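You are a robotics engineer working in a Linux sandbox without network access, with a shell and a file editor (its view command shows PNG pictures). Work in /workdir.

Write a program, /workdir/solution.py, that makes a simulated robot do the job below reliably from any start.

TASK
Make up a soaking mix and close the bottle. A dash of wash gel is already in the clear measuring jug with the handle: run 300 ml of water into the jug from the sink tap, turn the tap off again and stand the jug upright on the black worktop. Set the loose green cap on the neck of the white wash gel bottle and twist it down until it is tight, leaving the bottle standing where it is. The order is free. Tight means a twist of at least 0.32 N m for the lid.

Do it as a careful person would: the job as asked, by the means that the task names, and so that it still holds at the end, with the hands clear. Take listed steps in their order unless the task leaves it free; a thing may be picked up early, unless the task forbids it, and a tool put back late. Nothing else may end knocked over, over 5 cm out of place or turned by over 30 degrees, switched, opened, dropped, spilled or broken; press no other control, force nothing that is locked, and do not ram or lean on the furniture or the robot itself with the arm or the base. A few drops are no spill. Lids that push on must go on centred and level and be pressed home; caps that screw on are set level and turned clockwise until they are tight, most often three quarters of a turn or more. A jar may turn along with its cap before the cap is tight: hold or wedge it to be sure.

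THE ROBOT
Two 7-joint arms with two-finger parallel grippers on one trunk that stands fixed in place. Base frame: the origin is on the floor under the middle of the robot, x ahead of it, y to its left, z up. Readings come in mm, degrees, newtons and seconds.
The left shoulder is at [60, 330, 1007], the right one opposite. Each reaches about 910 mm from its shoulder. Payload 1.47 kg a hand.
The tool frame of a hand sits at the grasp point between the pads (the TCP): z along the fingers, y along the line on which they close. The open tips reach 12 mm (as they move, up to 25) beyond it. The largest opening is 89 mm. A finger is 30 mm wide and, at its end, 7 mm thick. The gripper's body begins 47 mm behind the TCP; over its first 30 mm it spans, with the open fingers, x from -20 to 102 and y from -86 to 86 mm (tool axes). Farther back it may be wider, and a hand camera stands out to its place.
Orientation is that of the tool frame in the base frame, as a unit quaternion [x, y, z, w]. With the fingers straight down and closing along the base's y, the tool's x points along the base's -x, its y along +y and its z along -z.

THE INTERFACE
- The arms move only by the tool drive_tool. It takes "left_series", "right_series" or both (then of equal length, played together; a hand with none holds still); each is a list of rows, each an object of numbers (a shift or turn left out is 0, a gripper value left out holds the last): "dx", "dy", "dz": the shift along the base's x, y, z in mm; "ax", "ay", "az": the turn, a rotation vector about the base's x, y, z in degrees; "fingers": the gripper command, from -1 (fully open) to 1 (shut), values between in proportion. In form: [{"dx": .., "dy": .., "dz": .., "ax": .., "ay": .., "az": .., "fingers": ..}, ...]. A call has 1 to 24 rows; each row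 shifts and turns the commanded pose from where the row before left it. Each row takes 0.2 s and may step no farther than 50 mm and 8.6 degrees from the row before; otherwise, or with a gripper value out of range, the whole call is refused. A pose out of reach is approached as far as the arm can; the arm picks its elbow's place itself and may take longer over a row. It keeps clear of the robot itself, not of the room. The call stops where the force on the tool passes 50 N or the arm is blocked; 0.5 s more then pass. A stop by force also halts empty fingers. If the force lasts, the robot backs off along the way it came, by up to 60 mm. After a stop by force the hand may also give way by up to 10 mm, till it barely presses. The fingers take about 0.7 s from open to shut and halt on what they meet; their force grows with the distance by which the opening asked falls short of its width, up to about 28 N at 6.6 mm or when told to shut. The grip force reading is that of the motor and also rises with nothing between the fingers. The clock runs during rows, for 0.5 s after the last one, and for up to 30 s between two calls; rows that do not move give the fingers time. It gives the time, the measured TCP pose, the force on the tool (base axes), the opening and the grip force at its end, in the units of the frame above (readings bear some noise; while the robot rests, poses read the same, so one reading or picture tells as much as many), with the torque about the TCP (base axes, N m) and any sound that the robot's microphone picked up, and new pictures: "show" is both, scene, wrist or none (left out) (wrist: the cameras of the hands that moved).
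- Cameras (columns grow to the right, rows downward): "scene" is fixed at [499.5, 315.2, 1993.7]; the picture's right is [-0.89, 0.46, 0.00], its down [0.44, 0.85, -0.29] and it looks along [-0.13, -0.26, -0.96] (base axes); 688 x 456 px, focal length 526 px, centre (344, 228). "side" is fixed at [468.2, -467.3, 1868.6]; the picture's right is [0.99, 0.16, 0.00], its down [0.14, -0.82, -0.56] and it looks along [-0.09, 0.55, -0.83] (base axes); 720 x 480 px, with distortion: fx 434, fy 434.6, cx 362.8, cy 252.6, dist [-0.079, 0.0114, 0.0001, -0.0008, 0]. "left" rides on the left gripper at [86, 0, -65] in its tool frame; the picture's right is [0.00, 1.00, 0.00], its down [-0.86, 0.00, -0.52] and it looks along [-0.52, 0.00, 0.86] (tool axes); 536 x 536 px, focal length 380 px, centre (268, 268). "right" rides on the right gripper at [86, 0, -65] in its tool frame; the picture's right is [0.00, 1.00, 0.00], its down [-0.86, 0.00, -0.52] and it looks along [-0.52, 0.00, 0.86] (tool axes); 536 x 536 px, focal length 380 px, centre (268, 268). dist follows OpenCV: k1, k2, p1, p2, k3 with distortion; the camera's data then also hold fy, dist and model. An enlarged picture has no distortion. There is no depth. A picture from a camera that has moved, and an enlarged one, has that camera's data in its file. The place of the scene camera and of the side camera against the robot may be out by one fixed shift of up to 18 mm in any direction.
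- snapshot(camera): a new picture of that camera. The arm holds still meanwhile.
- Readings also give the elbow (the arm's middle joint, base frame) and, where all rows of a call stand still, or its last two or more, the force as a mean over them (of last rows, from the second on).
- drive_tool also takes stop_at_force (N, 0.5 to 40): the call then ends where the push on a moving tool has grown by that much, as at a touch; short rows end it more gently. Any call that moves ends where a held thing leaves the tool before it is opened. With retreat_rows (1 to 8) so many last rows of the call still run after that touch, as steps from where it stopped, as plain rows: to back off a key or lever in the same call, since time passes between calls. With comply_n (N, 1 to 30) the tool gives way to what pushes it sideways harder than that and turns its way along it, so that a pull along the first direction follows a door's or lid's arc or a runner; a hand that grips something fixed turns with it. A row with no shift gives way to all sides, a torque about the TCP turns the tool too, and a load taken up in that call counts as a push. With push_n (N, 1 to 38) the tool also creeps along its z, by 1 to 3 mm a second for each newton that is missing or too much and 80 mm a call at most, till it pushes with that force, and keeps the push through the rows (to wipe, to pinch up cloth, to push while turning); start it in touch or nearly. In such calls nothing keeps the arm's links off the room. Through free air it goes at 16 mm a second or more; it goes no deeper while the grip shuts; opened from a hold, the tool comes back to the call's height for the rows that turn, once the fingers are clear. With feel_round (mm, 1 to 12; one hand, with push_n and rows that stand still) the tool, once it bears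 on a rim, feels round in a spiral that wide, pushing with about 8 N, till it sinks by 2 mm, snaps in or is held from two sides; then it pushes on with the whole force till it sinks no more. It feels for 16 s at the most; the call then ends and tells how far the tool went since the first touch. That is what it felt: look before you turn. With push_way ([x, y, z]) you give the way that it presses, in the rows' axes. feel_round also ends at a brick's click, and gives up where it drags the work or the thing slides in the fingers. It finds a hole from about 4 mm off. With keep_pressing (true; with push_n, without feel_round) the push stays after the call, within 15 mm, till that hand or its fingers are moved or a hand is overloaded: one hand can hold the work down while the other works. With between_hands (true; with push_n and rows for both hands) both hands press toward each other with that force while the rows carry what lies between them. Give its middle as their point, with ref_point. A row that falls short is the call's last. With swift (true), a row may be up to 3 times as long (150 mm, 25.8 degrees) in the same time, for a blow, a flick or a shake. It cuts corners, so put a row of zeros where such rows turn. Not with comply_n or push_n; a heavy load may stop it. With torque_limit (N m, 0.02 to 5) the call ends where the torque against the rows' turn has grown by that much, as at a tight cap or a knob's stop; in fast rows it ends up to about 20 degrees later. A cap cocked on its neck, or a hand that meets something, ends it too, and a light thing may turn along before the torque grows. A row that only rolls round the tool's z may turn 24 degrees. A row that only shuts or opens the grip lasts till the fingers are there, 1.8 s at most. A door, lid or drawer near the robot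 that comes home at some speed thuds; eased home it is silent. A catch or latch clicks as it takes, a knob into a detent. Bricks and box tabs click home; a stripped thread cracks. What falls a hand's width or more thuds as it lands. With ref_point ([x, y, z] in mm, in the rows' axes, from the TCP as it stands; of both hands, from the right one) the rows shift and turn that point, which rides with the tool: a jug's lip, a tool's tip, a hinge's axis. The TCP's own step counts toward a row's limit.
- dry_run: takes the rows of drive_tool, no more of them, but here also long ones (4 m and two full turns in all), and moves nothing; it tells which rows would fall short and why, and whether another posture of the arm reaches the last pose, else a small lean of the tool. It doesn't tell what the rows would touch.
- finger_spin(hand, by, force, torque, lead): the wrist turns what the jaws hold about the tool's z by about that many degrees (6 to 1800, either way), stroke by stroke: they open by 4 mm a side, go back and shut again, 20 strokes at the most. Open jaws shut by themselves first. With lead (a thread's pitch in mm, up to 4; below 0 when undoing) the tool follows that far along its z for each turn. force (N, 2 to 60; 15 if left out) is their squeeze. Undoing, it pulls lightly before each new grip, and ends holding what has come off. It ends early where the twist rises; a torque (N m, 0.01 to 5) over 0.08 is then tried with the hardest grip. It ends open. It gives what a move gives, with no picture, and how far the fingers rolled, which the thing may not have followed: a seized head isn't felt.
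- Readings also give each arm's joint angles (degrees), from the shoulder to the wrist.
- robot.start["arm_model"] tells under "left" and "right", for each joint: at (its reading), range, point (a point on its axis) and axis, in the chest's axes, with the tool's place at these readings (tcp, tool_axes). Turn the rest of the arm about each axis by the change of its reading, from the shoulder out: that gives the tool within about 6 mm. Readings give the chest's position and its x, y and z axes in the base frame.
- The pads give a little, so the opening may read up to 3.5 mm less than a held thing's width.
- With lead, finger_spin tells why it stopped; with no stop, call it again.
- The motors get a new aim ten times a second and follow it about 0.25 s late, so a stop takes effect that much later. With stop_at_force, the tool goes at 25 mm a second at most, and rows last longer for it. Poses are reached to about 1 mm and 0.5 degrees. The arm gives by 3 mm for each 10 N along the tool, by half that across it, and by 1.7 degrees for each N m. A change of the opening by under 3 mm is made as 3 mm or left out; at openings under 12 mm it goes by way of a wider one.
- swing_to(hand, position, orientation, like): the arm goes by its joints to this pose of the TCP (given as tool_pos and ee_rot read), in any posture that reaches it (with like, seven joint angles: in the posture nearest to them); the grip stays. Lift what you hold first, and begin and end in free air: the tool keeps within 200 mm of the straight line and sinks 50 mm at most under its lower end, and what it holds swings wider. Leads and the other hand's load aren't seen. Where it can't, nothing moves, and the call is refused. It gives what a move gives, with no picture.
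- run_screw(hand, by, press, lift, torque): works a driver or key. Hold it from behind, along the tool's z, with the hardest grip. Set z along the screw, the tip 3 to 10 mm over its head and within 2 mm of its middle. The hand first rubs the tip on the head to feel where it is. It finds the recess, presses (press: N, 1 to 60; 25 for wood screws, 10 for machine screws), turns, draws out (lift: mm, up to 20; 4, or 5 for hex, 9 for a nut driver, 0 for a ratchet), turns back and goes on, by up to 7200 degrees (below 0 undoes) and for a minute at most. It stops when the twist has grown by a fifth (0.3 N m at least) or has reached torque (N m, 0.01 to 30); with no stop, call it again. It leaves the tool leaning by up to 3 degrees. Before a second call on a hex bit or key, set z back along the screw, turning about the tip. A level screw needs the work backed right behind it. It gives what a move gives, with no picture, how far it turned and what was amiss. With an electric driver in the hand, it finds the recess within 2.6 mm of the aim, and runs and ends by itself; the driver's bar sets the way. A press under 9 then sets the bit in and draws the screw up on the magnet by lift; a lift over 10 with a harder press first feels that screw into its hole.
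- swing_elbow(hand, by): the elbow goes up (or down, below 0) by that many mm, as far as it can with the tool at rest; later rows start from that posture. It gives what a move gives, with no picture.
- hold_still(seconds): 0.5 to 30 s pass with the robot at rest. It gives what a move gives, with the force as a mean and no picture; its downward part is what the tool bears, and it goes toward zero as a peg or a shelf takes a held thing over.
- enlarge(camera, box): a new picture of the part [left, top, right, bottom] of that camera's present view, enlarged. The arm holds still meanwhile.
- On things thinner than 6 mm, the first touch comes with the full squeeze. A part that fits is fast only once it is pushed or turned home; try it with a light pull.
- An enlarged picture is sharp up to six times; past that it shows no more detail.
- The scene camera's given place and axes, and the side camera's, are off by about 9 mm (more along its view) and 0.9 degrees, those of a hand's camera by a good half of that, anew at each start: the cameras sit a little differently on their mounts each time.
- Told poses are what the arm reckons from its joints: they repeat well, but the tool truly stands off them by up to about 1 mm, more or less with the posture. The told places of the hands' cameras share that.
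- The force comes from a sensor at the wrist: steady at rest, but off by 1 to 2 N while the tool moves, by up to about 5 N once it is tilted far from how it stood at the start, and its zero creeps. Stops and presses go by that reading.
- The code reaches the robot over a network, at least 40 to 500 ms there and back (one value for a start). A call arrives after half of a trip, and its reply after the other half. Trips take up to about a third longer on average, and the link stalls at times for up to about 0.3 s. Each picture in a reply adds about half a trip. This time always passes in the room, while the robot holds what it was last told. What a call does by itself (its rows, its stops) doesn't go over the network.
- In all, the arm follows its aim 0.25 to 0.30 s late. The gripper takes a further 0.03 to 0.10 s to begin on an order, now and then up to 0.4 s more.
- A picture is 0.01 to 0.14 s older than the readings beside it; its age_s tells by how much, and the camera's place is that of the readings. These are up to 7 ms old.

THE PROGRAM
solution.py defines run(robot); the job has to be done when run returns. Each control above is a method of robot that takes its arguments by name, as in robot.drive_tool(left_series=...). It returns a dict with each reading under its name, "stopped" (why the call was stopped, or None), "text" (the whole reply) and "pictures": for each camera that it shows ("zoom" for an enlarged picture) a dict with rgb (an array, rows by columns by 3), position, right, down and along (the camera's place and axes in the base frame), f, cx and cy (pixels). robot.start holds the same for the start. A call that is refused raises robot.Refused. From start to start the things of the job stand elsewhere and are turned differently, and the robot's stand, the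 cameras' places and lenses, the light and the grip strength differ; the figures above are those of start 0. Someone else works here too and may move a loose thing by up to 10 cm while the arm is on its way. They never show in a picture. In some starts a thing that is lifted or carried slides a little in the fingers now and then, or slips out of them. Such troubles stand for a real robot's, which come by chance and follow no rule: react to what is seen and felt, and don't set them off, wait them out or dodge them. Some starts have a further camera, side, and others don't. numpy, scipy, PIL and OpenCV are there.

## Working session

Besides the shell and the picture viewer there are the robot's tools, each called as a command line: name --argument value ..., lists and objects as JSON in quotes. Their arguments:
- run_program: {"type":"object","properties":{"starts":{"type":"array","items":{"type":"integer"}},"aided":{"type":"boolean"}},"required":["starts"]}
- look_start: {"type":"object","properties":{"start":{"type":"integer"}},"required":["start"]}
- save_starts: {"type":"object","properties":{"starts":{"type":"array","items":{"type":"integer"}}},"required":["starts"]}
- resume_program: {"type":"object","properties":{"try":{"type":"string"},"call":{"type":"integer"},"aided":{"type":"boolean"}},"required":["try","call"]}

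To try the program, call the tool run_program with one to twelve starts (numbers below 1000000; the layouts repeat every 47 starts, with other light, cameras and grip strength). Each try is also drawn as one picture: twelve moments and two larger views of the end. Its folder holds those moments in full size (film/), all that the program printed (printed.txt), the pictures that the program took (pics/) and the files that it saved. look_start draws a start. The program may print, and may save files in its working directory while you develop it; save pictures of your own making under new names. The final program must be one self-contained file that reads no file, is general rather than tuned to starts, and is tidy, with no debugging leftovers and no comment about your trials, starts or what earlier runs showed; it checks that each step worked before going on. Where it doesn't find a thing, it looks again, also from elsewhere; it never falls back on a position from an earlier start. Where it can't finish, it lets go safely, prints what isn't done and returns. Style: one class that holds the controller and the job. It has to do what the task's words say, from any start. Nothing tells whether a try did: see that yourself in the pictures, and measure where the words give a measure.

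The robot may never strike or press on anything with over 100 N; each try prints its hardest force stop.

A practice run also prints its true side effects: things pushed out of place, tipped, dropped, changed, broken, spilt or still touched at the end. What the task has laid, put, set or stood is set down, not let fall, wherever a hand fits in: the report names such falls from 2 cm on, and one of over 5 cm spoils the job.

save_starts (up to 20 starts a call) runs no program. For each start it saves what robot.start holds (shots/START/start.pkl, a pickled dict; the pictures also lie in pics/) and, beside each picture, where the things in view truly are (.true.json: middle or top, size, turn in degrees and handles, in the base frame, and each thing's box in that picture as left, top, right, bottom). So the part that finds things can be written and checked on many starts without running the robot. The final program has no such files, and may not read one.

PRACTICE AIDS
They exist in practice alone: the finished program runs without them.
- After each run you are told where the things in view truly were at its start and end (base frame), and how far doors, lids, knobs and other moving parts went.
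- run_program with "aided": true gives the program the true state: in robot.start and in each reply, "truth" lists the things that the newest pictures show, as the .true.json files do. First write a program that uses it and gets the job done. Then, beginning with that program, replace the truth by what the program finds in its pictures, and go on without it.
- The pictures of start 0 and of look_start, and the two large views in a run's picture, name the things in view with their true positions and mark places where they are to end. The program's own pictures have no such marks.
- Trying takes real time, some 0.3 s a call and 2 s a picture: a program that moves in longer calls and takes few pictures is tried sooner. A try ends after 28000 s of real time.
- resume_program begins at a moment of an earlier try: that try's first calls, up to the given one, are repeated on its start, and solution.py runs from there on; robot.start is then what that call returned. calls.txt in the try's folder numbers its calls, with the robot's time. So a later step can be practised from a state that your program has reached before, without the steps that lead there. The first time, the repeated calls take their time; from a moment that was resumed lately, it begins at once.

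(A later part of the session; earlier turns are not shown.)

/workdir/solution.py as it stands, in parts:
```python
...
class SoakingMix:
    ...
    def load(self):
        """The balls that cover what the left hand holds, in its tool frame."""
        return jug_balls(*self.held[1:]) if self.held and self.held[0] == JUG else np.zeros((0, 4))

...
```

```bash
cd /workdir && cut -c1-260 runs/022_start1/log.txt | sed -n '1,400p' | grep -v "PIC" | cut -c1-215 | sed -n '1,230p'
```

```text
>> find_sink
   0.8 r n=1  {'fingers': -1.0} [407.9, -528.4, 1228.8] F [0.0, 0.1, 0.0] T [-0.01, 0.0, 0.0] g 88.8 0.0 q [-37, -7, 6, 80, 1, 106, 150]  
   8.7 r n=27   [456.7, -253.2, 1323.4] F [-0.7, 0.4, -0.1] T [-0.03, -0.11, -0.04] g 88.8 0.1 q [12, -36, 2, 110, -7, 61, 16]  
  11.6 r n=5   [546.8, -377.8, 1315.8] F [-0.4, 0.4, -0.6] T [0.01, -0.12, -0.06] g 88.8 0.1 q [27, -24, -32, 100, 15, 58, -20]  
     align [ 0.6  3.3 -2.8] 0.85
     locate tap [ 7.925e+02 -2.244e+02 -1.000e-01] 0.76
     locate tap [ 7.914e+02 -2.232e+02 -1.000e-01] 0.66
<< find_sink {'tap': [791.9, -223.8, -0.1]} cpu 0.4 water 0.0
>> fill_jug
>> survey
  13.8 l n=1  {'fingers': -1.0} [293.4, 258.3, 1292.7] F [-0.3, 0.0, 0.2] T [0.0, -0.05, 0.0] g 88.8 0.0 q [74, -33, -25, 83, -17, 126, -138]  
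  21.6 l n=27   [384.8, 382.7, 1316.7] F [-0.1, -0.7, 0.7] T [0.11, 0.06, 0.07] g 88.8 0.0 q [8, -42, -9, 106, -6, 81, -2]  
  24.3 l n=5   [551.1, 392.4, 1286.8] F [-0.1, -0.5, 0.7] T [0.08, 0.06, 0.04] g 88.8 0.1 q [10, -18, -14, 97, -3, 63, -5]  
  27.8 l n=8   [552.5, 136.8, 1285.5] F [0.2, 0.0, 0.2] T [0.03, 0.06, 0.02] g 88.8 0.1 q [20, -12, 1, 94, 0, 60, 2]  
  31.3 l n=5   [388.9, 118.3, 1317.1] F [-0.2, -0.3, 0.3] T [0.06, 0.02, 0.05] g 88.8 0.1 q [24, -32, 7, 101, -1, 75, 12]  
     align [-0.8  2.6  0.5] 0.91
     locate cap [569.7 350.1   0. ] 0.98
     locate bottle [586.6 475.6   0. ] 0.99
     locate capped bottle [583.2 473.7   0. ] 0.43
     locate cup [829.1 200.1   0. ] 0.72
     locate cap [569.6 349.7   0. ] 0.96
     locate bottle [587.6 474.9   0. ] 0.86
     locate jug [556.4  72.3   0. ] 0.97
     locate cup [828.6 199.3   0. ] 0.74
     locate bottle [520.9 295.6   0. ] 0.41
     locate jug [555.8  73.3   0. ] 0.89
     locate cap [568.9 350.5   0. ] 0.62
     locate bottle [329.8  81.3   0. ] 0.39
<< survey {'tap': [791.9, -223.8, -0.1], 'jug': [556.4, 72.3, 350.0], 'cup': [828.6, 199.3, 0.0], 'bottle': [586.6, 475.6, 0.0], 'cap': [569.7, 350.1, 0.0]} cpu 0.6 water 0.0
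  33.9 r n=1  {'fingers': -0.39639639639639634} [546.5, -377.3, 1316.1] F [-0.7, 1.1, -0.2] T [-0.08, -0.12, -0.14] g 62.0 0.1 q [27, -24, -32, 100, 15, 58, -20]  
  36.5 r n=9   [687.8, -336.0, 1036.8] F [-0.9, 0.7, -0.2] T [-0.04, -0.08, -0.17] g 62.0 0.0 q [23, 24, -49, 102, 87, 78, -40]  
  39.8 r n=14 {'stop_at_force': 6.0}  [723.2, -282.0, 1008.3] F [-1.3, 0.9, -0.5] T [-0.01, -0.13, -0.21] g 62.0 0.2 q [26, 30, -46, 98, 94, 74, -40]  
   settled [0.35 0.74 0.3 ]
>> plan_jug
<< plan_jug (np.float64(-138.1759758630168), np.float64(-48.1759758630168), 40, np.float64(0.0)) cpu 0.1 water 0.0
  41.9 l n=1  {'fingers': 0.2567567567567567} [388.7, 118.4, 1317.3] F [-0.3, -0.2, 0.4] T [0.04, 0.02, 0.05] g 32.7 0.0 q [24, -32, 7, 101, -1, 75, 12]  
  44.1 l n=8   [518.3, 40.7, 1105.8] F [-0.4, 0.0, -0.1] T [-0.02, -0.05, 0.06] g 32.7 0.1 q [37, -14, -6, 126, 14, 29, -28]  
     locate jug [555.7  72.6   0. ] 0.83
  48.6 l n=14 {'stop_at_force': 6.0}  [518.9, 40.4, 1038.7] F [-0.3, 0.0, 0.1] T [0.0, -0.01, 0.07] g 32.7 0.1 q [40, -10, -8, 133, 22, 19, -36]  
  49.4 l n=1   [517.4, 40.9, 1040.0] F [-0.4, 0.0, 0.0] T [0.01, -0.02, 0.07] g 32.7 0.1 q [40, -11, -8, 133, 21, 20, -36]  
   settled [-0.12 -0.19  0.  ]
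  50.6 l n=1  {'fingers': 1.0} [517.4, 41.0, 1039.8] F [-0.1, 0.1, 0.0] T [-0.02, 0.01, 0.06] g 8.2 24.8 q [40, -11, -8, 133, 21, 20, -36]  
  51.6 l n=2   [517.4, 40.9, 1064.9] F [-0.3, 0.0, -1.7] T [-0.07, 0.03, 0.06] g 8.2 25.2 q [38, -12, -7, 130, 19, 24, -33]  
>> jug_slide
     align [ 1.1 -1.6  1. ] 0.35
<< jug_slide 2.176619700853615 cpu 0.0 water 0.0
  54.8 l n=7   [450.8, -188.8, 1064.6] F [-0.1, 0.1, -1.1] T [-0.03, 0.07, 0.05] g 8.2 24.2 q [43, 8, 11, 108, -18, 25, 18]  
>> jug_slide
     align [ 1.  -1.6  1.1] 0.23
<< jug_slide 2.162314032864113 cpu 0.0 water 0.0
  58.1 l n=8   [523.3, -270.4, 1064.4] F [-0.4, 0.1, -1.2] T [-0.04, 0.05, 0.05] g 8.2 24.5 q [48, 30, 8, 77, -17, 34, 14]  
>> run_water
  62.4 r n=1  {'fingers': 1.0} [722.4, -282.8, 1007.0] F [-2.1, -0.6, -0.3] T [-0.22, 0.09, -0.26] g 32.7 25.0 q [26, 30, -46, 99, 94, 73, -40]  
  63.4 r n=2   [725.0, -283.0, 1016.1] F [-5.0, -0.7, -3.3] T [-0.44, 0.16, -0.25] g 32.7 24.1 q [25, 32, -47, 93, 87, 76, -28]  
   weigh 64.5 13.3 
   weigh 65.5 27.5 
   weigh 66.6 38.7 
   weigh 67.6 53.0 
   weigh 68.7 66.3 
   weigh 69.8 80.5 
   weigh 70.8 95.8 
   weigh 71.9 106.0 
   weigh 73.0 121.3 
   weigh 74.0 134.6 
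   weigh 75.1 145.8 
   weigh 76.1 158.0 
   weigh 77.2 171.3 
   weigh 78.3 185.5 
   weigh 79.3 199.8 
   weigh 80.4 213.0 
   weigh 81.5 226.3 
   weigh 82.5 240.6 
   weigh 83.6 253.8 
   weigh 84.7 265.0 
  87.1 r n=3   [721.5, -282.6, 1005.0] F [-5.7, -0.2, 0.6] T [-0.45, 0.49, -0.34] g 33.3 25.0 q [27, 30, -47, 100, 96, 73, -44]  
  88.5 r n=1  {'fingers': -0.39639639639639634} [721.5, -282.6, 1005.0] F [-1.0, 1.0, -0.1] T [-0.06, -0.08, -0.2] g 62.4 0.1 q [27, 30, -46, 101, 96, 72, -45]  
  90.1 r n=5   [686.3, -335.4, 1031.7] F [-0.9, 1.1, -0.3] T [-0.03, -0.09, -0.19] g 62.4 0.1 q [23, 24, -49, 104, 91, 78, -46]  
   weigh 92.1 301.7 
   weigh 94.7 302.8 
<< run_water None cpu 0.2 water 302.8
  96.9 l n=8   [450.3, -186.9, 1066.5] F [-0.1, -0.3, -4.3] T [-0.11, 0.16, 0.07] g 8.2 25.2 q [46, 8, 8, 108, -16, 25, 16]  
>> set_down
>> plan_stand
<< plan_stand (array([572.48726049, 136.48693574, 380.62890213]), (array([ 555.6007315 ,   89.75828507,  cpu 0.0 water 302.8
 100.1 l n=9   [554.8, 87.1, 1069.7] F [0.1, -0.3, -3.7] T [-0.13, 0.15, 0.05] g 8.2 25.2 q [30, -10, -3, 128, -23, 24, 26]  
 105.0 l n=25 {'stop_at_force': 3.0}  [555.2, 89.0, 1039.9] F [0.0, 0.1, -2.4] T [-0.12, 0.07, 0.05] g 8.2 24.6 q [29, -9, -2, 131, -25, 20, 28]  STOP stopped in row 22 (left hand): the force on the tool changed by 
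 106.7 l n=1  {'fingers': 0.3198198198198198} [555.6, 90.5, 1039.9] F [0.0, -0.3, 0.4] T [0.06, 0.05, 0.05] g 30.0 0.2 q [29, -9, -3, 131, -25, 20, 28]  
 108.3 l n=5   [555.5, 90.3, 1104.6] F [0.1, -0.2, 0.2] T [0.04, 0.04, 0.04] g 30.0 0.1 q [31, -12, -3, 124, -19, 30, 22]  
<< set_down None cpu 0.1 water 302.8
     locate jug [574.4 135.2   0. ] 0.80
<< fill_jug None cpu 1.2 water 302.8
>> clear_hands
 112.1 r n=10   [546.2, -378.3, 1315.8] F [-0.3, 1.1, -1.0] T [-0.05, -0.15, -0.13] g 62.4 0.0 q [24, -24, -31, 101, 17, 58, -21]  
 115.1 l n=12   [386.2, 381.9, 1317.7] F [0.2, -0.2, 0.3] T [0.04, 0.05, 0.03] g 30.0 0.0 q [22, -43, -14, 105, -16, 82, 6]  
<< clear_hands None cpu 0.0 water 302.8
>> close_bottle
>> survey
 115.9 l n=1   [386.0, 382.2, 1318.2] F [0.3, -0.5, 0.4] T [0.07, 0.08, 0.05] g 30.0 0.1 q [22, -43, -14, 105, -16, 83, 6]  
 118.8 l n=5   [551.5, 392.8, 1285.8] F [-0.1, -0.8, 0.2] T [0.11, 0.01, 0.08] g 30.0 0.1 q [28, -20, -27, 97, -10, 64, 0]  
 122.2 l n=8   [553.1, 136.9, 1285.6] F [0.4, 0.0, 0.3] T [0.02, 0.08, 0.01] g 30.0 0.0 q [38, -12, -14, 93, -5, 60, 5]  
 125.1 l n=5   [388.1, 117.5, 1316.8] F [-0.2, -0.5, -0.1] T [0.05, -0.01, 0.07] g 30.0 0.1 q [40, -31, -1, 101, -10, 76, 19]  
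     locate jug [574.7 136.8   0. ] 0.47
     locate cap [570.7 349.7   0. ] 0.99
     locate bottle [587.4 475.3   0. ] 1.00
     locate capped bottle [584.1 473.4   0. ] 0.43
     locate cup [829.  199.6   0. ] 0.72
     locate cap [569.7 349.3   0. ] 0.96
     locate bottle [588.  474.8   0. ] 0.86
     locate jug [574.2 136.    0. ] 0.83
     locate cup [828.3 200.    0. ] 0.74
     locate cap [568.8 350.9   0. ] 0.72
     locate bottle [511.2 236.    0. ] 0.51
     locate jug [574.3 136.2   0. ] 0.89
     locate cup [566.8 132.1   0. ] 0.39
     locate cap [569.6 350.1   0. ] 0.60
     locate bottle [253.   36.6   0. ] 0.53
<< survey {'tap': [791.9, -223.8, -0.1], 'jug': [574.3, 136.2, 20.0], 'cup': [828.3, 200.0, 0.0], 'bottle': [587.4, 475.3, 0.0], 'cap': [570.7, 349.7, 0.0]} cpu 0.6 water 302.8
>> take_cap
>> plan_cap
<< plan_cap (np.float64(17.207257177215318), 0) cpu 0.1 water 302.8
 128.0 l n=1  {'fingers': -0.3063063063063063} [388.5, 117.4, 1316.9] F [0.1, 0.0, 0.1] T [0.01, 0.04, 0.03] g 58.1 0.0 q [40, -31, -1, 101, -10, 76, 19]  
 131.9 l n=13   [570.4, 349.6, 1007.3] F [-0.1, 0.1, -0.1] T [-0.02, -0.01, -0.01] g 58.1 0.1 q [22, 7, -26, 102, 3, 71, 12]  
     locate cap [570.4 349.5   0. ] 0.65
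 137.1 l n=13 {'stop_at_force': 6.0}  [570.4, 350.5, 946.2] F [0.0, 0.1, -0.2] T [-0.02, 0.0, 0.01] g 58.1 0.1 q [21, 10, -25, 110, 5, 62, 11]  
   settled [-0.02  0.97 -0.18]
 138.8 l n=1  {'fingers': 1.0} [570.7, 350.5, 945.4] F [-0.2, 0.2, 0.0] T [-0.03, -0.04, 0.01] g 37.3 25.1 q [21, 10, -25, 110, 5, 61, 11]  
 140.4 l n=5   [569.8, 350.3, 1005.6] F [0.0, 0.2, -0.2] T [-0.02, 0.0, 0.0] g 37.3 24.5 q [21, 7, -25, 103, 3, 71, 13]  
<< take_cap None cpu 0.2 water 302.8
 143.8 l n=14   [566.9, 430.6, 1176.0] F [-0.4, 0.3, 0.3] T [-0.04, -0.06, 0.0] g 37.3 25.2 q [17, 16, -38, 65, 10, 102, 48]  
     locate bottle [587.8 475.5   0. ] 0.92
>> hold_bottle
<< hold_bottle False cpu 0.1 water 302.8
>> set_cap_on
     locate bottle [587.8 475.6   0. ] 0.93
>> cap_in_hand
     align [-0.7  0.6 -0.3] 0.72
<< cap_in_hand [-0.34119775 -0.09486258 25.69346049] cpu 0.0 water 302.8
 150.1 l n=9 {'stop_at_force': 4.0}  [588.1, 475.2, 1148.2] F [0.0, 0.2, -0.1] T [-0.03, 0.01, 0.0] g 37.3 25.0 q [11, 22, -38, 62, 14, 100, 42]  
 150.8 l n=1   [588.2, 475.3, 1148.1] F [0.0, 0.2, -0.2] T [-0.03, 0.0, 0.0] g 37.3 25.5 q [11, 22, -38, 62, 14, 100, 42]  
 151.6 l n=1   [588.1, 475.3, 1148.1] F [0.0, 0.3, -0.2] T [-0.04, 0.0, 0.0] g 37.3 25.0 q [11, 22, -38, 62, 14, 100, 42]  
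 152.4 l n=1   [587.6, 476.0, 1147.0] F [-0.1, 0.1, -0.2] T [-0.01, -0.01, 0.0] g 37.3 25.5 q [11, 22, -38, 63, 13, 99, 42]  
 153.2 l n=1   [587.6, 475.9, 1147.1] F [0.1, 0.1, -0.2] T [-0.02, 0.01, 0.0] g 37.3 24.8 q [11, 22, -38, 63, 13, 99, 42]  
 154.0 l n=1   [588.3, 475.0, 1148.1] F [0.0, 0.2, -0.3] T [-0.03, 0.0, 0.0] g 37.3 25.1 q [10, 22, -38, 62, 14, 100, 42]  
   settled [ 0.27 -0.76  0.41]
 157.1 l n=15 {'stop_at_force': 2.5}  [588.0, 477.2, 1133.8] F [-0.5, 0.3, -0.1] T [-0.02, 0.04, 0.0] g 37.3 24.5 q [12, 21, -38, 67, 13, 97, 42]  STOP stopped in row 13 (left hand): the force on the tool changed by
<< set_cap_on None cpu 0.1 water 302.8
>> run_cap_down
 158.1 l n=1  {'fingers': -0.1711711711711712} [588.0, 477.2, 1133.8] F [0.0, 0.1, -0.1] T [-0.01, 0.0, 0.0] g 52.5 0.0 q [12, 21, -38, 67, 13, 97, 42]  
 158.9 l n=1   [588.0, 477.2, 1133.8] F [0.0, 0.1, 0.1] T [-0.01, -0.01, 0.01] g 52.5 0.0 q [12, 21, -38, 67, 13, 97, 42]  
 159.7 l n=1   [588.4, 476.0, 1133.8] F [0.0, 0.2, -0.1] T [-0.04, 0.01, 0.0] g 52.5 0.1 q [12, 21, -38, 66, 13, 97, 42]  
   settled [ 0.57  0.46 -0.13]
 160.8 l n=1  {'fingers': 1.0} [588.3, 476.0, 1133.7] F [-0.3, 0.4, -0.1] T [-0.05, 0.01, 0.0] g 37.3 25.4 q [12, 21, -38, 66, 13, 97, 42]  
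 161.8 l n=2   [587.1, 476.7, 1133.5] F [-3.0, 0.2, 17.1] T [-0.09, 0.16, -0.02] g 37.3 24.4 q [12, 20, -38, 68, 12, 95, 42]  
 169.8 l n=23 {'torque_limit': 0.09}  [589.2, 475.2, 1132.6] F [-1.7, 0.6, 14.6] T [-0.23, 0.12, 0.03] g 37.3 24.4 q [2, 18, -24, 69, 7, 94, -55]  
 171.3 l n=1   [590.0, 475.3, 1133.5] F [0.1, 0.2, -0.2] T [-0.04, 0.01, 0.0] g 37.3 24.7 q [2, 19, -24, 67, 8, 96, -55]  
 173.1 l n=1  {'fingers': -0.1711711711711712} [590.1, 475.2, 1133.5] F [-0.2, 0.1, -0.1] T [-0.01, -0.03, 0.0] g 52.5 0.2 q [2, 19, -24, 67, 8, 96, -55]  
 176.3 l n=13   [588.2, 477.8, 1133.6] F [0.0, 0.0, -0.2] T [-0.01, 0.0, 0.0] g 52.5 0.0 q [12, 21, -38, 67, 12, 96, 43]  
 177.1 l n=1   [587.7, 476.6, 1133.7] F [0.1, 0.2, -0.3] T [-0.03, 0.02, 0.01] g 52.5 0.1 q [12, 20, -38, 67, 12, 96, 43]  
 177.8 l n=1   [587.3, 475.0, 1133.8] F [0.0, 0.1, 0.0] T [-0.02, 0.01, 0.0] g 52.5 0.1 q [12, 20, -38, 68, 12, 96, 43]  
   settled [-0.53 -0.54 -0.13]
 179.0 l n=1  {'fingers': 1.0} [587.7, 475.6, 1133.7] F [-0.3, 0.3, -0.2] T [-0.02, 0.01, 0.0] g 37.0 24.4 q [12, 20, -38, 67, 12, 96, 43]  
 180.0 l n=2   [586.3, 476.2, 1133.8] F [-2.8, 0.3, 16.4] T [-0.1, 0.21, 0.0] g 37.0 24.4 q [12, 19, -38, 69, 12, 95, 43]  
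 187.2 l n=23 {'torque_limit': 0.09}  [589.0, 476.5, 1132.8] F [-1.4, 0.7, 14.3] T [-0.23, 0.11, 0.04] g 37.0 24.7 q [2, 18, -24, 69, 7, 94, -54]  
 188.8 l n=1   [589.9, 477.0, 1133.6] F [-0.2, 0.1, -1.2] T [-0.03, -0.03, 0.01] g 37.0 24.9 q [2, 19, -24, 67, 7, 95, -54]  
 190.5 l n=1  {'fingers': -0.1711711711711712} [590.1, 476.8, 1134.3] F [-0.1, -0.1, -0.3] T [0.01, -0.02, 0.01] g 52.1 0.1 q [2, 19, -24, 67, 7, 95, -54]  
 193.7 l n=13   [586.2, 477.3, 1134.5] F [-0.1, 0.1, -0.4] T [-0.01, -0.02, 0.01] g 52.1 0.1 q [12, 20, -38, 67, 12, 96, 42]  
 194.5 l n=1   [587.1, 475.7, 1133.3] F [0.0, 0.0, -0.5] T [0.0, 0.0, 0.01] g 52.1 0.0 q [12, 20, -38, 67, 12, 96, 42]  
   settled [-0.73  0.16 -0.63]
 195.7 l n=1  {'fingers': 1.0} [587.0, 475.8, 1133.4] F [-0.5, 0.2, -0.4] T [0.02, 0.0, 0.02] g 37.3 24.8 q [12, 20, -38, 67, 12, 96, 42]  
 196.6 l n=2   [586.1, 476.7, 1133.3] F [-3.0, -0.2, 17.6] T [0.0, 0.13, 0.06] g 37.3 25.3 q [13, 20, -38, 69, 11, 95, 43]  
 203.4 l n=23 {'torque_limit': 0.09}  [591.4, 477.2, 1133.1] F [2.1, 0.8, 14.7] T [0.0, -0.31, 0.09] g 37.3 25.6 q [2, 17, -24, 69, 7, 93, -54]  
 204.2 l n=1   [590.6, 476.7, 1133.0] F [0.8, 0.7, -0.2] T [0.06, -0.08, 0.01] g 37.3 25.4 q [2, 19, -24, 67, 8, 95, -55]  
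 205.2 l n=1  {'fingers': -0.1711711711711712} [590.6, 476.5, 1133.5] F [0.0, 0.2, -0.3] T [-0.03, -0.01, 0.0] g 52.5 0.1 q [2, 19, -24, 67, 8, 95, -55]  
 208.4 l n=13   [586.6, 477.8, 1133.9] F [0.2, -0.2, -0.3] T [-0.02, -0.01, 0.0] g 52.5 0.1 q [12, 20, -38, 67, 12, 96, 42]  
 209.2 l n=1   [587.0, 476.5, 1133.8] F [0.3, 0.0, -0.6] T [-0.02, 0.0, 0.0] g 52.5 0.7 q [12, 20, -38, 67, 12, 96, 42]  
 209.9 l n=1   [587.7, 475.7, 1133.6] F [0.3, 0.3, -0.3] T [-0.03, -0.01, 0.0] g 52.5 0.7 q [12, 21, -38, 67, 12, 96, 42]  
   settled [-0.13  0.16 -0.33]
 210.9 l n=1  {'fingers': 1.0} [587.5, 476.2, 1134.1] F [0.5, -0.3, -0.1] T [-0.12, -0.04, -0.01] g 37.6 24.8 q [12, 20, -38, 67, 12, 96, 42]  
 211.9 l n=2   [587.7, 475.7, 1133.8] F [1.2, -0.4, 17.5] T [0.03, 0.03, 0.01] g 37.3 25.4 q [13, 19, -38, 69, 12, 94, 43]  
 215.9 l n=23 {'torque_limit': 0.09}  [586.4, 477.1, 1133.2] F [-0.4, 0.2, 0.0] T [0.01, -0.03, -0.01] g 37.3 24.5 q [9, 18, -33, 70, 9, 94, 7]  STOP stopped in row 10 (left hand): the torque grew by the amount aske
 216.9 l n=2   [586.1, 477.6, 1133.1] F [-2.5, -0.8, 16.7] T [0.1, 0.06, 0.0] g 37.3 24.7 q [10, 17, -33, 71, 8, 92, 7]  
 218.2 l n=15 {'torque_limit': 0.09}  [586.6, 479.1, 1133.4] F [-0.4, -0.1, 0.0] T [0.03, 0.0, 0.0] g 37.3 25.0 q [9, 17, -32, 71, 8, 92, 0]  STOP stopped in row 3 (left hand): the torque grew by the amount asked; t
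<< run_cap_down None cpu 0.3 water 302.8
>> tighten_pressed
 219.2 l n=1  {'fingers': -0.1711711711711712} [586.6, 479.2, 1133.4] F [-0.1, 0.0, -0.3] T [0.01, -0.02, 0.0] g 52.5 0.1 q [9, 17, -32, 71, 8, 92, -1]  
 220.5 l n=4   [587.0, 479.7, 1177.8] F [0.0, 0.0, -0.4] T [0.0, 0.0, 0.0] g 52.5 0.0 q [5, 22, -31, 56, 11, 102, -1]  
 221.7 l n=1  {'fingers': -1.0} [587.0, 479.5, 1177.7] F [0.0, 0.1, -0.3] T [-0.01, -0.01, 0.0] g 88.8 0.0 q [5, 22, -31, 56, 11, 102, -2]  
>> plan_palm
<< plan_palm (35.41362122578297, 12) cpu 0.0 water 302.8
 222.9 l n=3   [610.9, 492.1, 1161.2] F [-0.1, -0.1, -0.3] T [0.03, -0.03, 0.01] g 88.8 0.1 q [12, 15, -33, 72, 5, 84, 15]  
     locate capped bottle [587.  482.3   0. ] 0.82
 227.9 l n=16 {'stop_at_force': 6.0}  [609.6, 497.9, 1085.9] F [0.2, -0.3, 0.0] T [0.05, 0.03, 0.01] g 88.8 0.1 q [14, 11, -33, 89, 2, 70, 16]  
   settled [-0.55 -0.8  -0.08]
   twist 0.002 [0.04, 0.02, 0.01] [0.2, -0.2, -0.1] [0.19, -0.23, 0.08]
 230.2 l n=3   [609.4, 498.0, 1079.2] F [0.6, 0.1, 3.9] T [-0.05, 0.12, 0.01] g 88.8 0.1 q [14, 11, -33, 90, 2, 69, 16]  
 231.3 l n=3   [609.8, 497.9, 1078.9] F [-2.2, -0.3, 16.0] T [-0.2, 0.29, -0.01] g 88.8 0.0 q [13, 11, -32, 90, 3, 68, 16]  
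 232.5 l n=3   [610.0, 497.9, 1078.7] F [-2.4, -1.6, 28.6] T [-0.27, 0.62, 0.02] g 88.8 0.1 q [13, 11, -32, 91, 3, 68, 16]  
 233.7 l n=3   [610.1, 497.9, 1078.6] F [-1.7, -1.1, 39.9] T [-0.39, 0.96, 0.02] g 88.8 0.1 q [13, 11, -32, 91, 3, 68, 16]  
 234.9 l n=3   [610.2, 497.8, 1078.6] F [-1.8, -0.7, 46.2] T [-0.47, 1.13, 0.02] g 88.8 0.1 q [13, 11, -32, 91, 3, 68, 16]  
 236.1 l n=3   [611.5, 495.5, 1078.6] F [-1.5, -1.6, 44.8] T [-0.36, 1.11, 0.2] g 88.8 0.1 q [12, 11, -32, 91, 4, 68, 11]  
 237.2 l n=3   [613.1, 493.0, 1078.5] F [2.1, 0.7, 45.6] T [-0.37, 1.33, 0.33] g 88.8 0.1 q [12, 10, -31, 91, 5, 67, 5]  
 238.4 l n=3   [613.7, 490.9, 1078.4] F [0.5, 0.5, 45.2] T [-0.34, 1.25, 0.38] g 88.8 0.0 q [11, 10, -30, 91, 6, 67, -2]  
 239.8 l n=4   [611.3, 489.1, 1086.1] F [-0.1, 0.0, -0.4] T [0.02, -0.02, 0.0] g 88.8 0.1 q [11, 10, -30, 89, 5, 70, -2]  
<< tighten_pressed 0.3865369179952865 cpu 0.2 water 302.8
 240.6 l n=1  {'fingers': -1.0} [611.3, 489.2, 1086.4] F [0.2, -0.2, -0.2] T [0.03, 0.03, 0.01] g 88.8 0.0 q [11, 10, -30, 90, 5, 70, -2]  
 242.4 l n=6   [613.7, 483.1, 1161.1] F [0.4, 0.1, -0.4] T [0.0, 0.04, 0.01] g 88.8 0.0 q [8, 14, -29, 73, 7, 83, -2]  
     locate capped bottle [587.4 482.4   0. ] 0.76
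<< close_bottle None cpu 1.5 water 302.8
>> clear_hands
 244.4 r n=1   [546.5, -378.0, 1315.6] F [-0.6, 0.2, -0.4] T [0.02, -0.13, -0.03] g 62.4 0.0 q [24, -24, -31, 101, 17, 58, -21]  
 247.0 l n=9   [385.8, 382.7, 1318.2] F [0.3, -0.5, -0.2] T [0.08, 0.03, 0.06] g 88.8 0.1 q [18, -43, -12, 105, -13, 82, 3]  
<< clear_hands None cpu 0.0 water 302.8
```

```bash
cd /workdir && cat > dev/lg.sh <<'EOF'
#!/bin/bash
# lg.sh run from-pattern nlines
awk -v p="$2" 'f||$0~p{f=1;print}' /workdir/runs/$1/log.txt | grep -v "${4:-^zzzz}" | sed -e 's/ q \[[^]]*\]//' -e "s/{'\([a-z]\)[a-z_]*': \(-\?[0-9]*\.[0-9]\{1,2\}\)[0-9]*}/\1\2/g" -e 's/, /,/g' -e 's/stopped in row//' -e 's/(left hand)://' -e 's/  */ /g' -e 's/np.float64//g' | cut -c1-170 | head -${3:-100}
EOF
chmod +x dev/lg.sh; dev/lg.sh 022_start18 '>> set_cap_on' 130 'settled\|locate'
```

```text
>> set_cap_on
 PIC 18 [('measuring ju',[706.0,153.0,985.0],69.0,0),('wash gel bot',[717.0,407.0,1019.0],159.0,0),('lid',[690.0,365.0,1158.0],-36.0,0),('sink tap',[774.0,-283.0,997.0],0
>> cap_in_hand
 align [ 0.1 0.6 -0.1] 0.71
<< cap_in_hand [-9.95684422e+00 -1.65315062e-02 2.91795760e+01] cpu 0.0 water 309.9
 190.2 l n=9 s4.0 [714.0,403.7,1152.0] F [0.2,-0.1,-0.2] T [0.03,0.01,-0.01] g 37.6 27.5 
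 191.1 l n=1 [714.0,403.8,1152.1] F [0.3,-0.2,0.1] T [0.03,0.04,0.0] g 37.6 27.9 
 192.1 l n=1 [713.8,403.8,1152.9] F [-0.1,-0.2,0.0] T [0.04,-0.02,-0.02] g 37.6 28.1 
 194.1 l n=15 s2.5 [713.9,403.8,1149.0] F [0.3,-0.3,0.4] T [0.02,0.03,0.0] g 37.6 28.1 STOP 7 the force on the tool changed by as much as was asked; the commanded pose no
 196.1 l n=5 [714.2,404.3,1170.5] F [0.6,0.2,-0.3] T [-0.01,0.04,-0.02] g 37.6 27.5 
 197.5 l n=4 [686.1,362.2,1180.9] F [0.0,0.0,0.0] T [0.02,0.01,-0.02] g 37.6 27.9 
 PIC 19 [('measuring ju',[706.0,153.0,985.0],69.0,0),('wash gel bot',[717.0,407.0,1019.0],159.0,0),('lid',[688.0,365.0,1158.0],-36.0,0),('sink tap',[774.0,-283.0,997.0],0
>> cap_in_hand
 align [ 0.1 0.5 -0. ] 0.72
<< cap_in_hand [-1.02011068e+01 -7.12260730e-03 2.94032486e+01] cpu 0.0 water 309.9
 202.9 l n=9 s4.0 [714.9,403.4,1152.7] F [0.3,-0.3,0.1] T [0.04,0.03,0.0] g 37.6 27.9 
 206.7 l n=15 s2.5 [715.1,403.4,1139.3] F [0.5,-0.2,0.6] T [0.06,0.01,-0.02] g 37.6 28.1 STOP 15 the force on the tool changed by as much as was asked; the commanded pose
<< set_cap_on None cpu 0.2 water 309.9
>> run_cap_down
 207.8 l n=1 f-0.17 [715.1,403.4,1139.2] F [0.4,-0.1,0.2] T [0.01,0.04,0.0] g 51.7 0.1 
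 208.7 l n=1 [715.1,403.5,1139.1] F [0.2,-0.1,-0.1] T [0.04,0.01,0.0] g 51.7 0.1 
 210.5 l n=1 f1.0 [715.3,403.2,1139.3] F [0.5,0.0,0.1] T [0.02,0.0,-0.01] g 37.6 28.5 
 211.6 l n=2 [713.6,403.3,1139.4] F [0.6,-0.6,14.5] T [0.09,0.25,0.0] g 37.6 28.0 
 217.7 l n=23 t0.09 [714.8,411.0,1138.6] F [-0.2,0.8,12.2] T [-0.26,0.0,0.05] g 37.6 28.0 
 219.4 l n=1 [716.1,410.7,1139.0] F [-0.1,0.3,-1.5] T [-0.04,0.01,0.0] g 37.6 27.5 
 221.2 l n=1 f-0.17 [716.2,410.3,1139.1] F [-0.4,0.2,0.0] T [-0.04,-0.05,0.02] g 52.4 0.0 
 224.7 l n=13 [713.0,404.6,1138.4] F [0.0,-0.3,-0.1] T [0.04,-0.01,-0.01] g 52.4 0.1 
 225.6 l n=1 [715.0,404.6,1139.6] F [0.2,0.0,0.0] T [0.02,0.02,-0.02] g 52.4 0.0 
 226.4 l n=1 [714.9,404.6,1138.3] F [0.1,-0.1,-0.1] T [0.03,-0.01,-0.01] g 52.4 0.0 
 227.7 l n=1 f1.0 [714.7,404.6,1138.4] F [-0.1,0.2,0.1] T [-0.01,0.02,-0.02] g 37.6 27.8 
 228.8 l n=2 [713.5,404.8,1138.0] F [-1.8,1.0,15.0] T [0.07,0.15,-0.02] g 37.6 28.2 
 237.8 l n=23 t0.09 [715.7,409.4,1138.3] F [0.0,0.6,-0.2] T [-0.04,0.02,-0.01] g 37.6 27.8 STOP 22 the torque grew by the amount asked; the commanded pose is now the meas
 238.9 l n=1 f-0.17 [715.7,409.6,1138.2] F [0.1,0.2,0.0] T [-0.03,0.02,0.0] g 52.4 0.0 
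 242.1 l n=12 [714.3,405.3,1138.2] F [0.7,0.3,0.3] T [-0.04,0.07,0.0] g 52.4 0.0 
 243.0 l n=1 [715.3,404.8,1136.9] F [0.3,-0.2,0.0] T [0.04,0.02,0.0] g 52.4 0.1 
 244.0 l n=1 [715.2,403.5,1139.0] F [0.4,-0.2,0.4] T [0.03,0.06,0.01] g 52.4 0.1 
 245.1 l n=1 f1.0 [715.0,403.3,1138.6] F [-0.1,0.3,0.2] T [0.0,0.02,-0.02] g 37.2 28.0 
 246.4 l n=2 [713.4,403.9,1138.3] F [-2.5,-0.8,14.0] T [0.1,0.17,0.01] g 37.2 28.1 
 252.7 l n=23 t0.09 [714.9,410.9,1138.0] F [-0.1,0.6,0.5] T [-0.1,0.04,-0.04] g 37.2 27.7 STOP 17 the torque grew by the amount asked; the commanded pose is now the measu
 253.8 l n=2 [714.5,411.5,1137.9] F [-1.7,0.3,12.6] T [-0.15,0.12,-0.04] g 37.2 27.9 
 257.0 l n=7 t0.09 [717.4,412.4,1137.9] F [0.1,0.2,0.3] T [0.03,0.01,0.02] g 37.2 28.4 STOP 6 the torque grew by the amount asked; the commanded pose is now the measured 
 258.1 l n=1 f-0.17 [717.4,412.4,1137.9] F [0.1,0.2,0.0] T [-0.02,0.03,0.0] g 51.9 0.1 
 261.4 l n=12 [710.9,406.8,1137.6] F [0.3,-0.2,-0.4] T [0.02,-0.01,-0.03] g 52.4 0.2 
 262.2 l n=1 [714.6,403.6,1137.7] F [0.1,-0.5,-0.1] T [0.03,-0.02,-0.04] g 52.4 0.2 
 263.1 l n=1 [715.0,404.5,1138.6] F [0.3,-0.4,0.1] T [0.03,-0.03,-0.06] g 52.4 0.3 
 264.8 l n=1 f1.0 [715.2,404.4,1138.9] F [0.4,-0.4,0.2] T [0.04,0.01,-0.03] g 37.6 27.5 
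 265.9 l n=2 [714.8,403.7,1138.8] F [0.0,-0.2,14.6] T [0.23,0.21,-0.05] g 37.6 27.5 
 267.1 l n=23 t0.09 [714.0,403.8,1138.7] F [0.2,-0.1,0.5] T [0.07,0.09,-0.03] g 37.6 27.6 STOP 3 the torque grew by the amount asked; the commanded pose is now the measur
<< run_cap_down None cpu 0.3 water 309.9
>> tighten_pressed
 268.2 l n=1 f-0.17 [714.9,404.7,1138.0] F [0.5,-0.3,-0.3] T [0.07,0.04,0.01] g 52.4 0.2 
 269.7 l n=4 [714.5,404.4,1182.4] F [0.6,0.2,-0.2] T [-0.02,0.06,-0.01] g 52.4 0.0 
 271.0 l n=1 f-1.0 [714.5,404.2,1183.1] F [0.3,-0.2,-0.1] T [0.04,0.02,0.0] g 88.4 0.2 
>> plan_palm
<< plan_palm (26.631224356833016,32) cpu 0.6 water 309.9
 273.1 l n=4 [753.5,424.0,1173.5] F [0.3,0.1,-0.2] T [-0.01,0.01,-0.03] g 88.4 0.0 
 PIC 20 [('measuring ju',[706.0,153.0,985.0],69.0,0),('wash gel bot',[727.0,411.0,1019.0],114.0,0),('lid',[727.0,411.0,1114.0],35.0,0),('sink tap',[774.0,-283.0,997.0],0.
 278.4 l n=16 s6.0 [765.4,429.5,1098.2] F [0.2,-0.4,0.1] T [0.05,0.01,0.0] g 88.4 0.1 
 279.3 l n=1 [763.8,428.7,1098.1] F [0.3,-0.5,-0.5] T [0.1,-0.01,0.02] g 88.4 0.0 
 twist -0.018 [0.06,0.01,0.0] [0.2,-0.4,-0.1] [0.27,-0.37,-0.15]
 281.8 l n=3 [763.5,428.9,1092.6] F [1.3,0.0,4.9] T [-0.02,0.24,0.01] g 88.4 0.1 
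 283.1 l n=3 [763.7,428.9,1092.3] F [1.6,-0.1,13.2] T [-0.12,0.56,0.03] g 88.4 0.1 
 284.4 l n=3 [763.8,428.8,1092.1] F [2.2,0.1,22.7] T [-0.23,0.95,0.04] g 88.4 0.1 
 285.6 l n=3 [763.9,428.8,1092.1] F [-1.3,0.0,32.2] T [-0.29,1.21,0.01] g 88.4 0.1 
 287.4 l n=3 [764.0,429.1,1092.5] F [-0.6,-0.4,3.0] T [0.07,0.09,0.02] g 88.4 0.0 STOP 3 the arm was blocked (hand on something outside); the commanded pose is now the me
<< tighten_pressed 0.0 cpu 0.7 water 309.9
 288.3 l n=1 f-0.99 [765.1,429.9,1093.2] F [-0.5,-0.5,2.9] T [0.09,0.11,0.02] g 88.4 0.1 
 290.4 l n=6 [753.5,424.1,1165.6] F [0.3,-0.4,-0.1] T [0.08,0.02,0.02] g 88.4 0.0 
 PIC 21 [('measuring ju',[706.0,153.0,985.0],69.0,0),('wash gel bot',[727.0,411.0,1019.0],114.0,0),('lid',[727.0,411.0,1114.0],35.0,0),('sink tap',[774.0,-283.0,997.0],0.
!! close_bottle RuntimeError('the cap took a twist of only 0.00 N m')
>> close_bottle
>> survey
 295.7 l n=12 [386.8,382.1,1317.0] F [0.0,-0.3,-0.4] T [0.03,-0.03,0.01] g 88.4 0.0 
 PIC 22 [('measuring ju',[706.0,153.0,985.0],69.0,0),('wash gel bot',[727.0,411.0,1019.0],114.0,0),('lid',[727.0,411.0,1114.0],35.0,0),('sink tap',[774.0,-283.0,997.0],0.
 298.8 l n=5 [550.1,392.3,1288.0] F [-0.1,0.2,0.5] T [-0.01,0.02,-0.03] g 88.4 0.3 
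 PIC 23 [('measuring ju',[706.0,153.0,985.0],69.0,0),('wash gel bot',[727.0,411.0,1019.0],114.0,0),('lid',[727.0,411.0,1114.0],35.0,0),('sink tap',[774.0,-283.0,997.0],0.
 303.3 l n=8 [552.8,137.9,1286.0] F [0.1,-0.2,-0.1] T [0.02,0.01,0.01] g 88.4 0.0 
 PIC 24 [('measuring ju',[706.0,153.0,985.0],69.0,0),('wash gel bot',[727.0,411.0,1019.0],114.0,0),('lid',[727.0,411.0,1114.0],35.0,0),('sink tap',[774.0,-283.0,997.0],0.
 307.2 l n=5 [388.4,117.9,1316.9] F [0.0,-0.2,-0.5] T [0.0,-0.05,0.02] g 88.4 0.1 
 PIC 25 [('measuring ju',[706.0,153.0,985.0],69.0,0),('wash gel bot',[727.0,411.0,1019.0],114.0,0),('sink tap',[774.0,-283.0,997.0],0.0,None)]
<< survey {'tap': [794.6,-224.7,-0.3],'jug': [698.3,134.0,68.0],'cup': [851.6,198.2,0.0],'bottle': [724.9,409.7,0.0]} cpu 0.5 water 309.9
 313.7 l n=1 f-0.17 [388.4,117.8,1316.8] F [-0.1,-0.3,-0.1] T [0.03,0.0,0.03] g 52.4 0.0 
 317.6 l n=12 [685.0,374.0,1182.3] F [0.2,-0.2,0.5] T [0.02,0.03,-0.01] g 52.4 0.0 
 PIC 26 [('measuring ju',[706.0,153.0,985.0],69.0,0),('wash gel bot',[727.0,411.0,1019.0],114.0,0),('lid',[727.0,411.0,1114.0],35.0,0),('sink tap',[774.0,-283.0,997.0],0.
>> hold_bottle
<< hold_bottle False cpu 0.1 water 309.9
 PIC 27 [('measuring ju',[706.0,153.0,985.0],69.0,0),('wash gel bot',[727.0,411.0,1019.0],114.0,0),('lid',[727.0,411.0,1114.0],35.0,0),('sink tap',[774.0,-283.0,997.0],0.
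 322.1 l n=4 [724.1,407.8,1177.6] F [0.4,-0.1,-0.3] T [0.04,0.02,-0.01] g 52.4 0.0 
 325.2 l n=8 s6.0 [724.9,408.6,1138.7] F [0.2,-0.2,0.0] T [0.03,0.01,-0.01] g 52.4 0.1 
>> run_cap_down
 326.1 l n=1 f-0.17 [724.8,408.5,1138.7] F [0.0,-0.2,-0.1] T [0.03,-0.02,-0.01] g 52.4 0.0 
 327.0 l n=1 [724.8,408.5,1138.7] F [0.1,-0.4,-0.2] T [0.06,-0.02,0.0] g 52.4 0.1 
 328.9 l n=1 f1.0 [725.2,409.3,1137.8] F [0.2,-0.2,-1.4] T [0.03,0.01,-0.01] g 37.2 27.8 
 330.0 l n=2 [724.0,408.6,1137.6] F [0.3,-0.6,9.9] T [0.11,0.3,0.0] g 37.2 28.1 
 331.4 l n=16 t0.09 [723.8,408.6,1137.6] F [0.0,-0.4,-0.3] T [0.04,0.01,0.0] g 37.2 28.0 STOP 3 the torque grew by the amount asked; the commanded pose is now the measure
 332.5 l n=2 [723.2,408.0,1137.4] F [-0.8,-1.4,12.9] T [0.2,0.25,0.01] g 37.2 27.7 
 337.4 l n=14 t0.09 [723.5,412.9,1137.2] F [0.3,-0.4,-0.3] T [0.0,-0.04,0.01] g 37.2 28.2 STOP 14 the torque grew by the amount asked; the commanded pose is now the measu
 339.3 l n=1 f-0.17 [723.6,413.1,1136.0] F [-0.1,-0.1,-0.2] T [-0.01,-0.04,0.01] g 52.4 0.1 
 341.6 l n=8 [722.2,409.8,1136.3] F [0.0,0.0,-0.1] T [0.02,-0.04,-0.03] g 52.4 0.0 
 342.5 l n=1 [723.4,407.9,1137.5] F [0.2,-0.6,0.0] T [0.08,0.0,0.01] g 52.4 0.0 
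 343.4 l n=1 [724.9,408.8,1138.6] F [0.3,-0.4,-0.1] T [0.07,0.01,0.0] g 52.4 0.0 
 344.3 l n=1 [723.6,407.9,1138.0] F [0.3,-0.4,-0.2] T [0.07,0.01,0.0] g 52.4 0.0 
 345.6 l n=1 f1.0 [723.2,408.6,1138.7] F [0.1,0.0,2.1] T [0.05,0.01,0.0] g 37.6 27.8 
 346.7 l n=2 [723.0,408.8,1138.6] F [-1.8,0.5,13.9] T [0.06,0.12,0.02] g 37.6 27.5 
 348.3 l n=16 t0.09 [724.6,407.7,1138.7] F [0.2,0.0,1.0] T [0.06,0.08,-0.01] g 37.6 28.4 STOP 4 the torque grew by the amount asked; the commanded pose is now the measure
<< run_cap_down None cpu 0.1 water 309.9
>> tighten_pressed
 349.4 l n=1 f-0.17 [724.6,407.6,1138.5] F [0.1,-0.3,-0.2] T [0.06,-0.01,-0.01] g 52.4 0.0 
 350.9 l n=4 [724.4,407.8,1182.3] F [0.2,-0.3,-0.1] T [0.05,0.01,0.0] g 52.4 0.0 
 352.2 l n=1 f-1.0 [724.2,407.9,1183.1] F [0.3,-0.4,-0.1] T [0.06,0.01,0.02] g 88.4 0.1 
>> plan_palm
<< plan_palm (26.871671188202363,32) cpu 0.6 water 309.9
 353.9 l n=2 [763.2,429.1,1173.4] F [0.1,-0.3,0.6] T [0.03,0.03,-0.01] g 88.4 0.1 
 PIC 28 [('measuring ju',[706.0,153.0,985.0],69.0,0),('wash gel bot',[729.0,412.0,1019.0],43.0,0),('lid',[729.0,412.0,1114.0],-39.0,0),('sink tap',[774.0,-283.0,997.0],0.
 359.2 l n=16 s6.0 [766.1,430.4,1097.7] F [0.4,-0.5,0.1] T [0.07,0.03,0.02] g 88.4 0.0 
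 twist -0.007 [0.07,0.05,0.03] [0.6,-0.5,-0.1] [0.47,-0.39,-0.11]
 361.7 l n=3 [766.4,430.3,1092.8] F [0.9,-0.5,4.3] T [0.02,0.18,0.03] g 88.4 0.1 
 363.0 l n=3 [766.4,430.3,1092.5] F [2.0,-0.1,13.3] T [-0.14,0.55,0.04] g 88.4 0.1 
 364.3 l n=3 [766.4,430.2,1092.3] F [3.1,0.7,22.8] T [-0.28,0.93,0.03] g 88.4 0.1 
 365.6 l n=3 [766.8,430.1,1092.3] F [2.4,-0.1,32.3] T [-0.35,1.31,0.06] g 88.4 0.1 
 367.3 l n=3 [766.9,430.3,1092.7] F [-0.1,-0.5,2.6] T [0.06,0.11,-0.02] g 88.4 0.1 STOP 3 the arm was blocked (hand on something outside); the commanded pose is now the m
<< tighten_pressed 0.0 cpu 0.7 water 309.9
 368.2 l n=1 f-0.99 [767.1,430.6,1093.1] F [-0.4,-0.5,3.2] T [0.04,0.13,0.0] g 88.4 0.0 
 370.1 l n=6 [764.6,429.4,1165.9] F [0.4,-0.5,-0.3] T [0.09,0.02,0.03] g 88.4 0.1 
 PIC 29 [('measuring ju',[706.0,153.0,985.0],69.0,0),('wash gel bot',[729.0,412.0,1019.0],43.0,0),('lid',[729.0,412.0,1114.0],-39.0,0),('sink tap',[774.0,-283.0,997.0],0.
!! close_bottle RuntimeError('the cap took a twist of only 0.00 N m')
>> close_bottle
>> survey
 375.4 l n=12 [387.5,381.1,1318.1] F [0.2,-0.4,-0.2] T [0.04,0.01,0.02] g 88.4 0.1 
 PIC 30 [('measuring ju',[706.0,153.0,985.0],69.0,0),('wash gel bot',[729.0,412.0,1019.0],43.0,0),('lid',[729.0,412.0,1114.0],-39.0,0),('sink tap',[774.0,-283.0,997.0],0.
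```

```bash
cd /workdir && grep -l push_n runs/*/solution.py; grep -h "push_n" runs/*/log.txt runs/*/printed.txt 2>/dev/null | sed -e 's/ q \[[^]]*\]//' -e 's/, /,/g' | cut -c1-230 | head -20; python3 - <<'EOF'
import json,glob,numpy as np
for s in range(20):
    seen={}
    for f in glob.glob(f'shots/{s}/pics/*.true.json'):
        d=json.load(open(f))
        for t in (d if isinstance(d,list) else d.get('things',[])):
            seen[t['name']]=t
    b=seen.get('wash gel bottle')
    if b:
        c=np.array(b.get('centre',b.get('middle')))
        print(s,c[:2],'R %.0f L %.0f'%(np.hypot(c[0]-60,c[1]+330),np.hypot(c[0]-60,c[1]-330)))
    else: print(s,list(seen))
EOF
```

```text
runs/005_start1/solution.py
runs/006_start1/solution.py
runs/007_start1/solution.py
runs/012_start2/solution.py
runs/013_start2/solution.py
runs/014_start2/solution.py
runs/015_start0/solution.py
runs/015_start11/solution.py
runs/015_start18/solution.py
runs/015_start6/solution.py
runs/016_start0/solution.py
 299.3 l n=23 {'push_n': 5.0,'torque_limit': 0.09}  [571.8,272.3,1138.4] F [0.3,0.7,4.9] T [-0.13,0.06,-0.18] g 37.2 21.3  
 312.1 l n=23 {'push_n': 5.0,'torque_limit': 0.09}  [572.6,271.5,1133.9] F [0.1,1.1,4.4] T [-0.15,0.26,-0.22] g 37.2 21.4  
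 322.9 l n=23 {'push_n': 5.0,'torque_limit': 0.09}  [568.2,265.8,1130.0] F [-0.2,0.6,1.1] T [-0.23,0.21,-0.53] g 37.6 21.0  STOP stopped in row 15 (left hand): the torque grew by the amount asked; the commanded pose is now the mea
 353.1 l n=23 {'push_n': 5.0,'torque_limit': 0.09}  [569.8,256.3,1129.7] F [-0.6,-1.6,1.6] T [-0.06,0.12,-0.24] g 37.6 20.7  STOP stopped in row 2 (left hand): the torque grew by the amount asked; the commanded pose is now the mea
 226.6 l n=23 {'push_n': 5.0,'torque_limit': 0.09}  [402.6,339.0,1133.8] F [-1.8,1.3,5.3] T [0.26,-0.28,0.04] g 37.7 27.6  
 248.0 l n=23 {'push_n': 5.0,'torque_limit': 0.09}  [401.8,340.6,1133.2] F [-2.1,-1.0,3.9] T [-0.02,0.01,0.04] g 37.7 28.2  
 264.3 l n=23 {'push_n': 5.0,'torque_limit': 0.09}  [402.0,339.8,1133.7] F [-0.8,0.2,0.4] T [0.03,-0.02,-0.11] g 37.7 27.7  STOP stopped in row 12 (left hand): the torque grew by the amount asked; the commanded pose is now the mea
 209.6 l n=11 {'push_n': 14.0,'torque_limit': 0.09}  [699.8,411.8,1136.3] F [1.1,0.1,12.7] T [0.14,-0.08,0.04] g 37.3 23.7  
 226.8 l n=11 {'push_n': 14.0,'torque_limit': 0.09}  [697.4,412.3,1136.2] F [1.2,-0.7,13.2] T [-0.15,-0.13,0.01] g 37.6 23.9  
 243.8 l n=11 {'push_n': 14.0,'torque_limit': 0.09}  [696.9,412.0,1136.7] F [1.3,-0.9,13.3] T [-0.23,-0.09,0.02] g 37.3 23.3  
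 260.1 l n=11 {'push_n': 14.0,'torque_limit': 0.09}  [698.0,412.0,1136.7] F [0.1,-1.4,13.1] T [-0.11,-0.1,0.03] g 37.3 23.2  
 277.2 l n=11 {'push_n': 14.0,'torque_limit': 0.09}  [696.8,412.2,1136.4] F [0.3,-1.7,14.4] T [-0.19,-0.03,0.01] g 37.3 23.6  
 295.0 l n=11 {'push_n': 14.0,'torque_limit': 0.09}  [696.5,414.1,1136.5] F [-0.8,0.7,0.8] T [-0.05,-0.01,-0.03] g 37.6 23.6  STOP stopped in row 11 (left hand): the torque grew by the amount asked; the commanded pose is now the m
0 [402. 340.] R 752 L 342
1 [588. 476.] R 964 L 548
2 [578. 263.] R 787 L 522
3 [625. 461.] R 972 L 580
4 [508. 296.] R 770 L 449
5 [520. 167.] R 677 L 488
6 [699. 413.] R 980 L 644
7 [435. 445.] R 861 L 392
8 [580.  55.] R 647 L 588
9 [445. 351.] R 782 L 386
10 [546. 389.] R 868 L 490
11 [333.   4.] R 431 L 425
12 [671. 341.] R 908 L 611
13 [472. 211.] R 680 L 429
14 [607. 131.] R 715 L 582
15 [475. 213.] R 683 L 431
16 [600. 263.] R 802 L 544
17 [461. 306.] R 752 L 402
18 [717. 407.] R 987 L 661
19 [491. 144.] R 641 L 469
```

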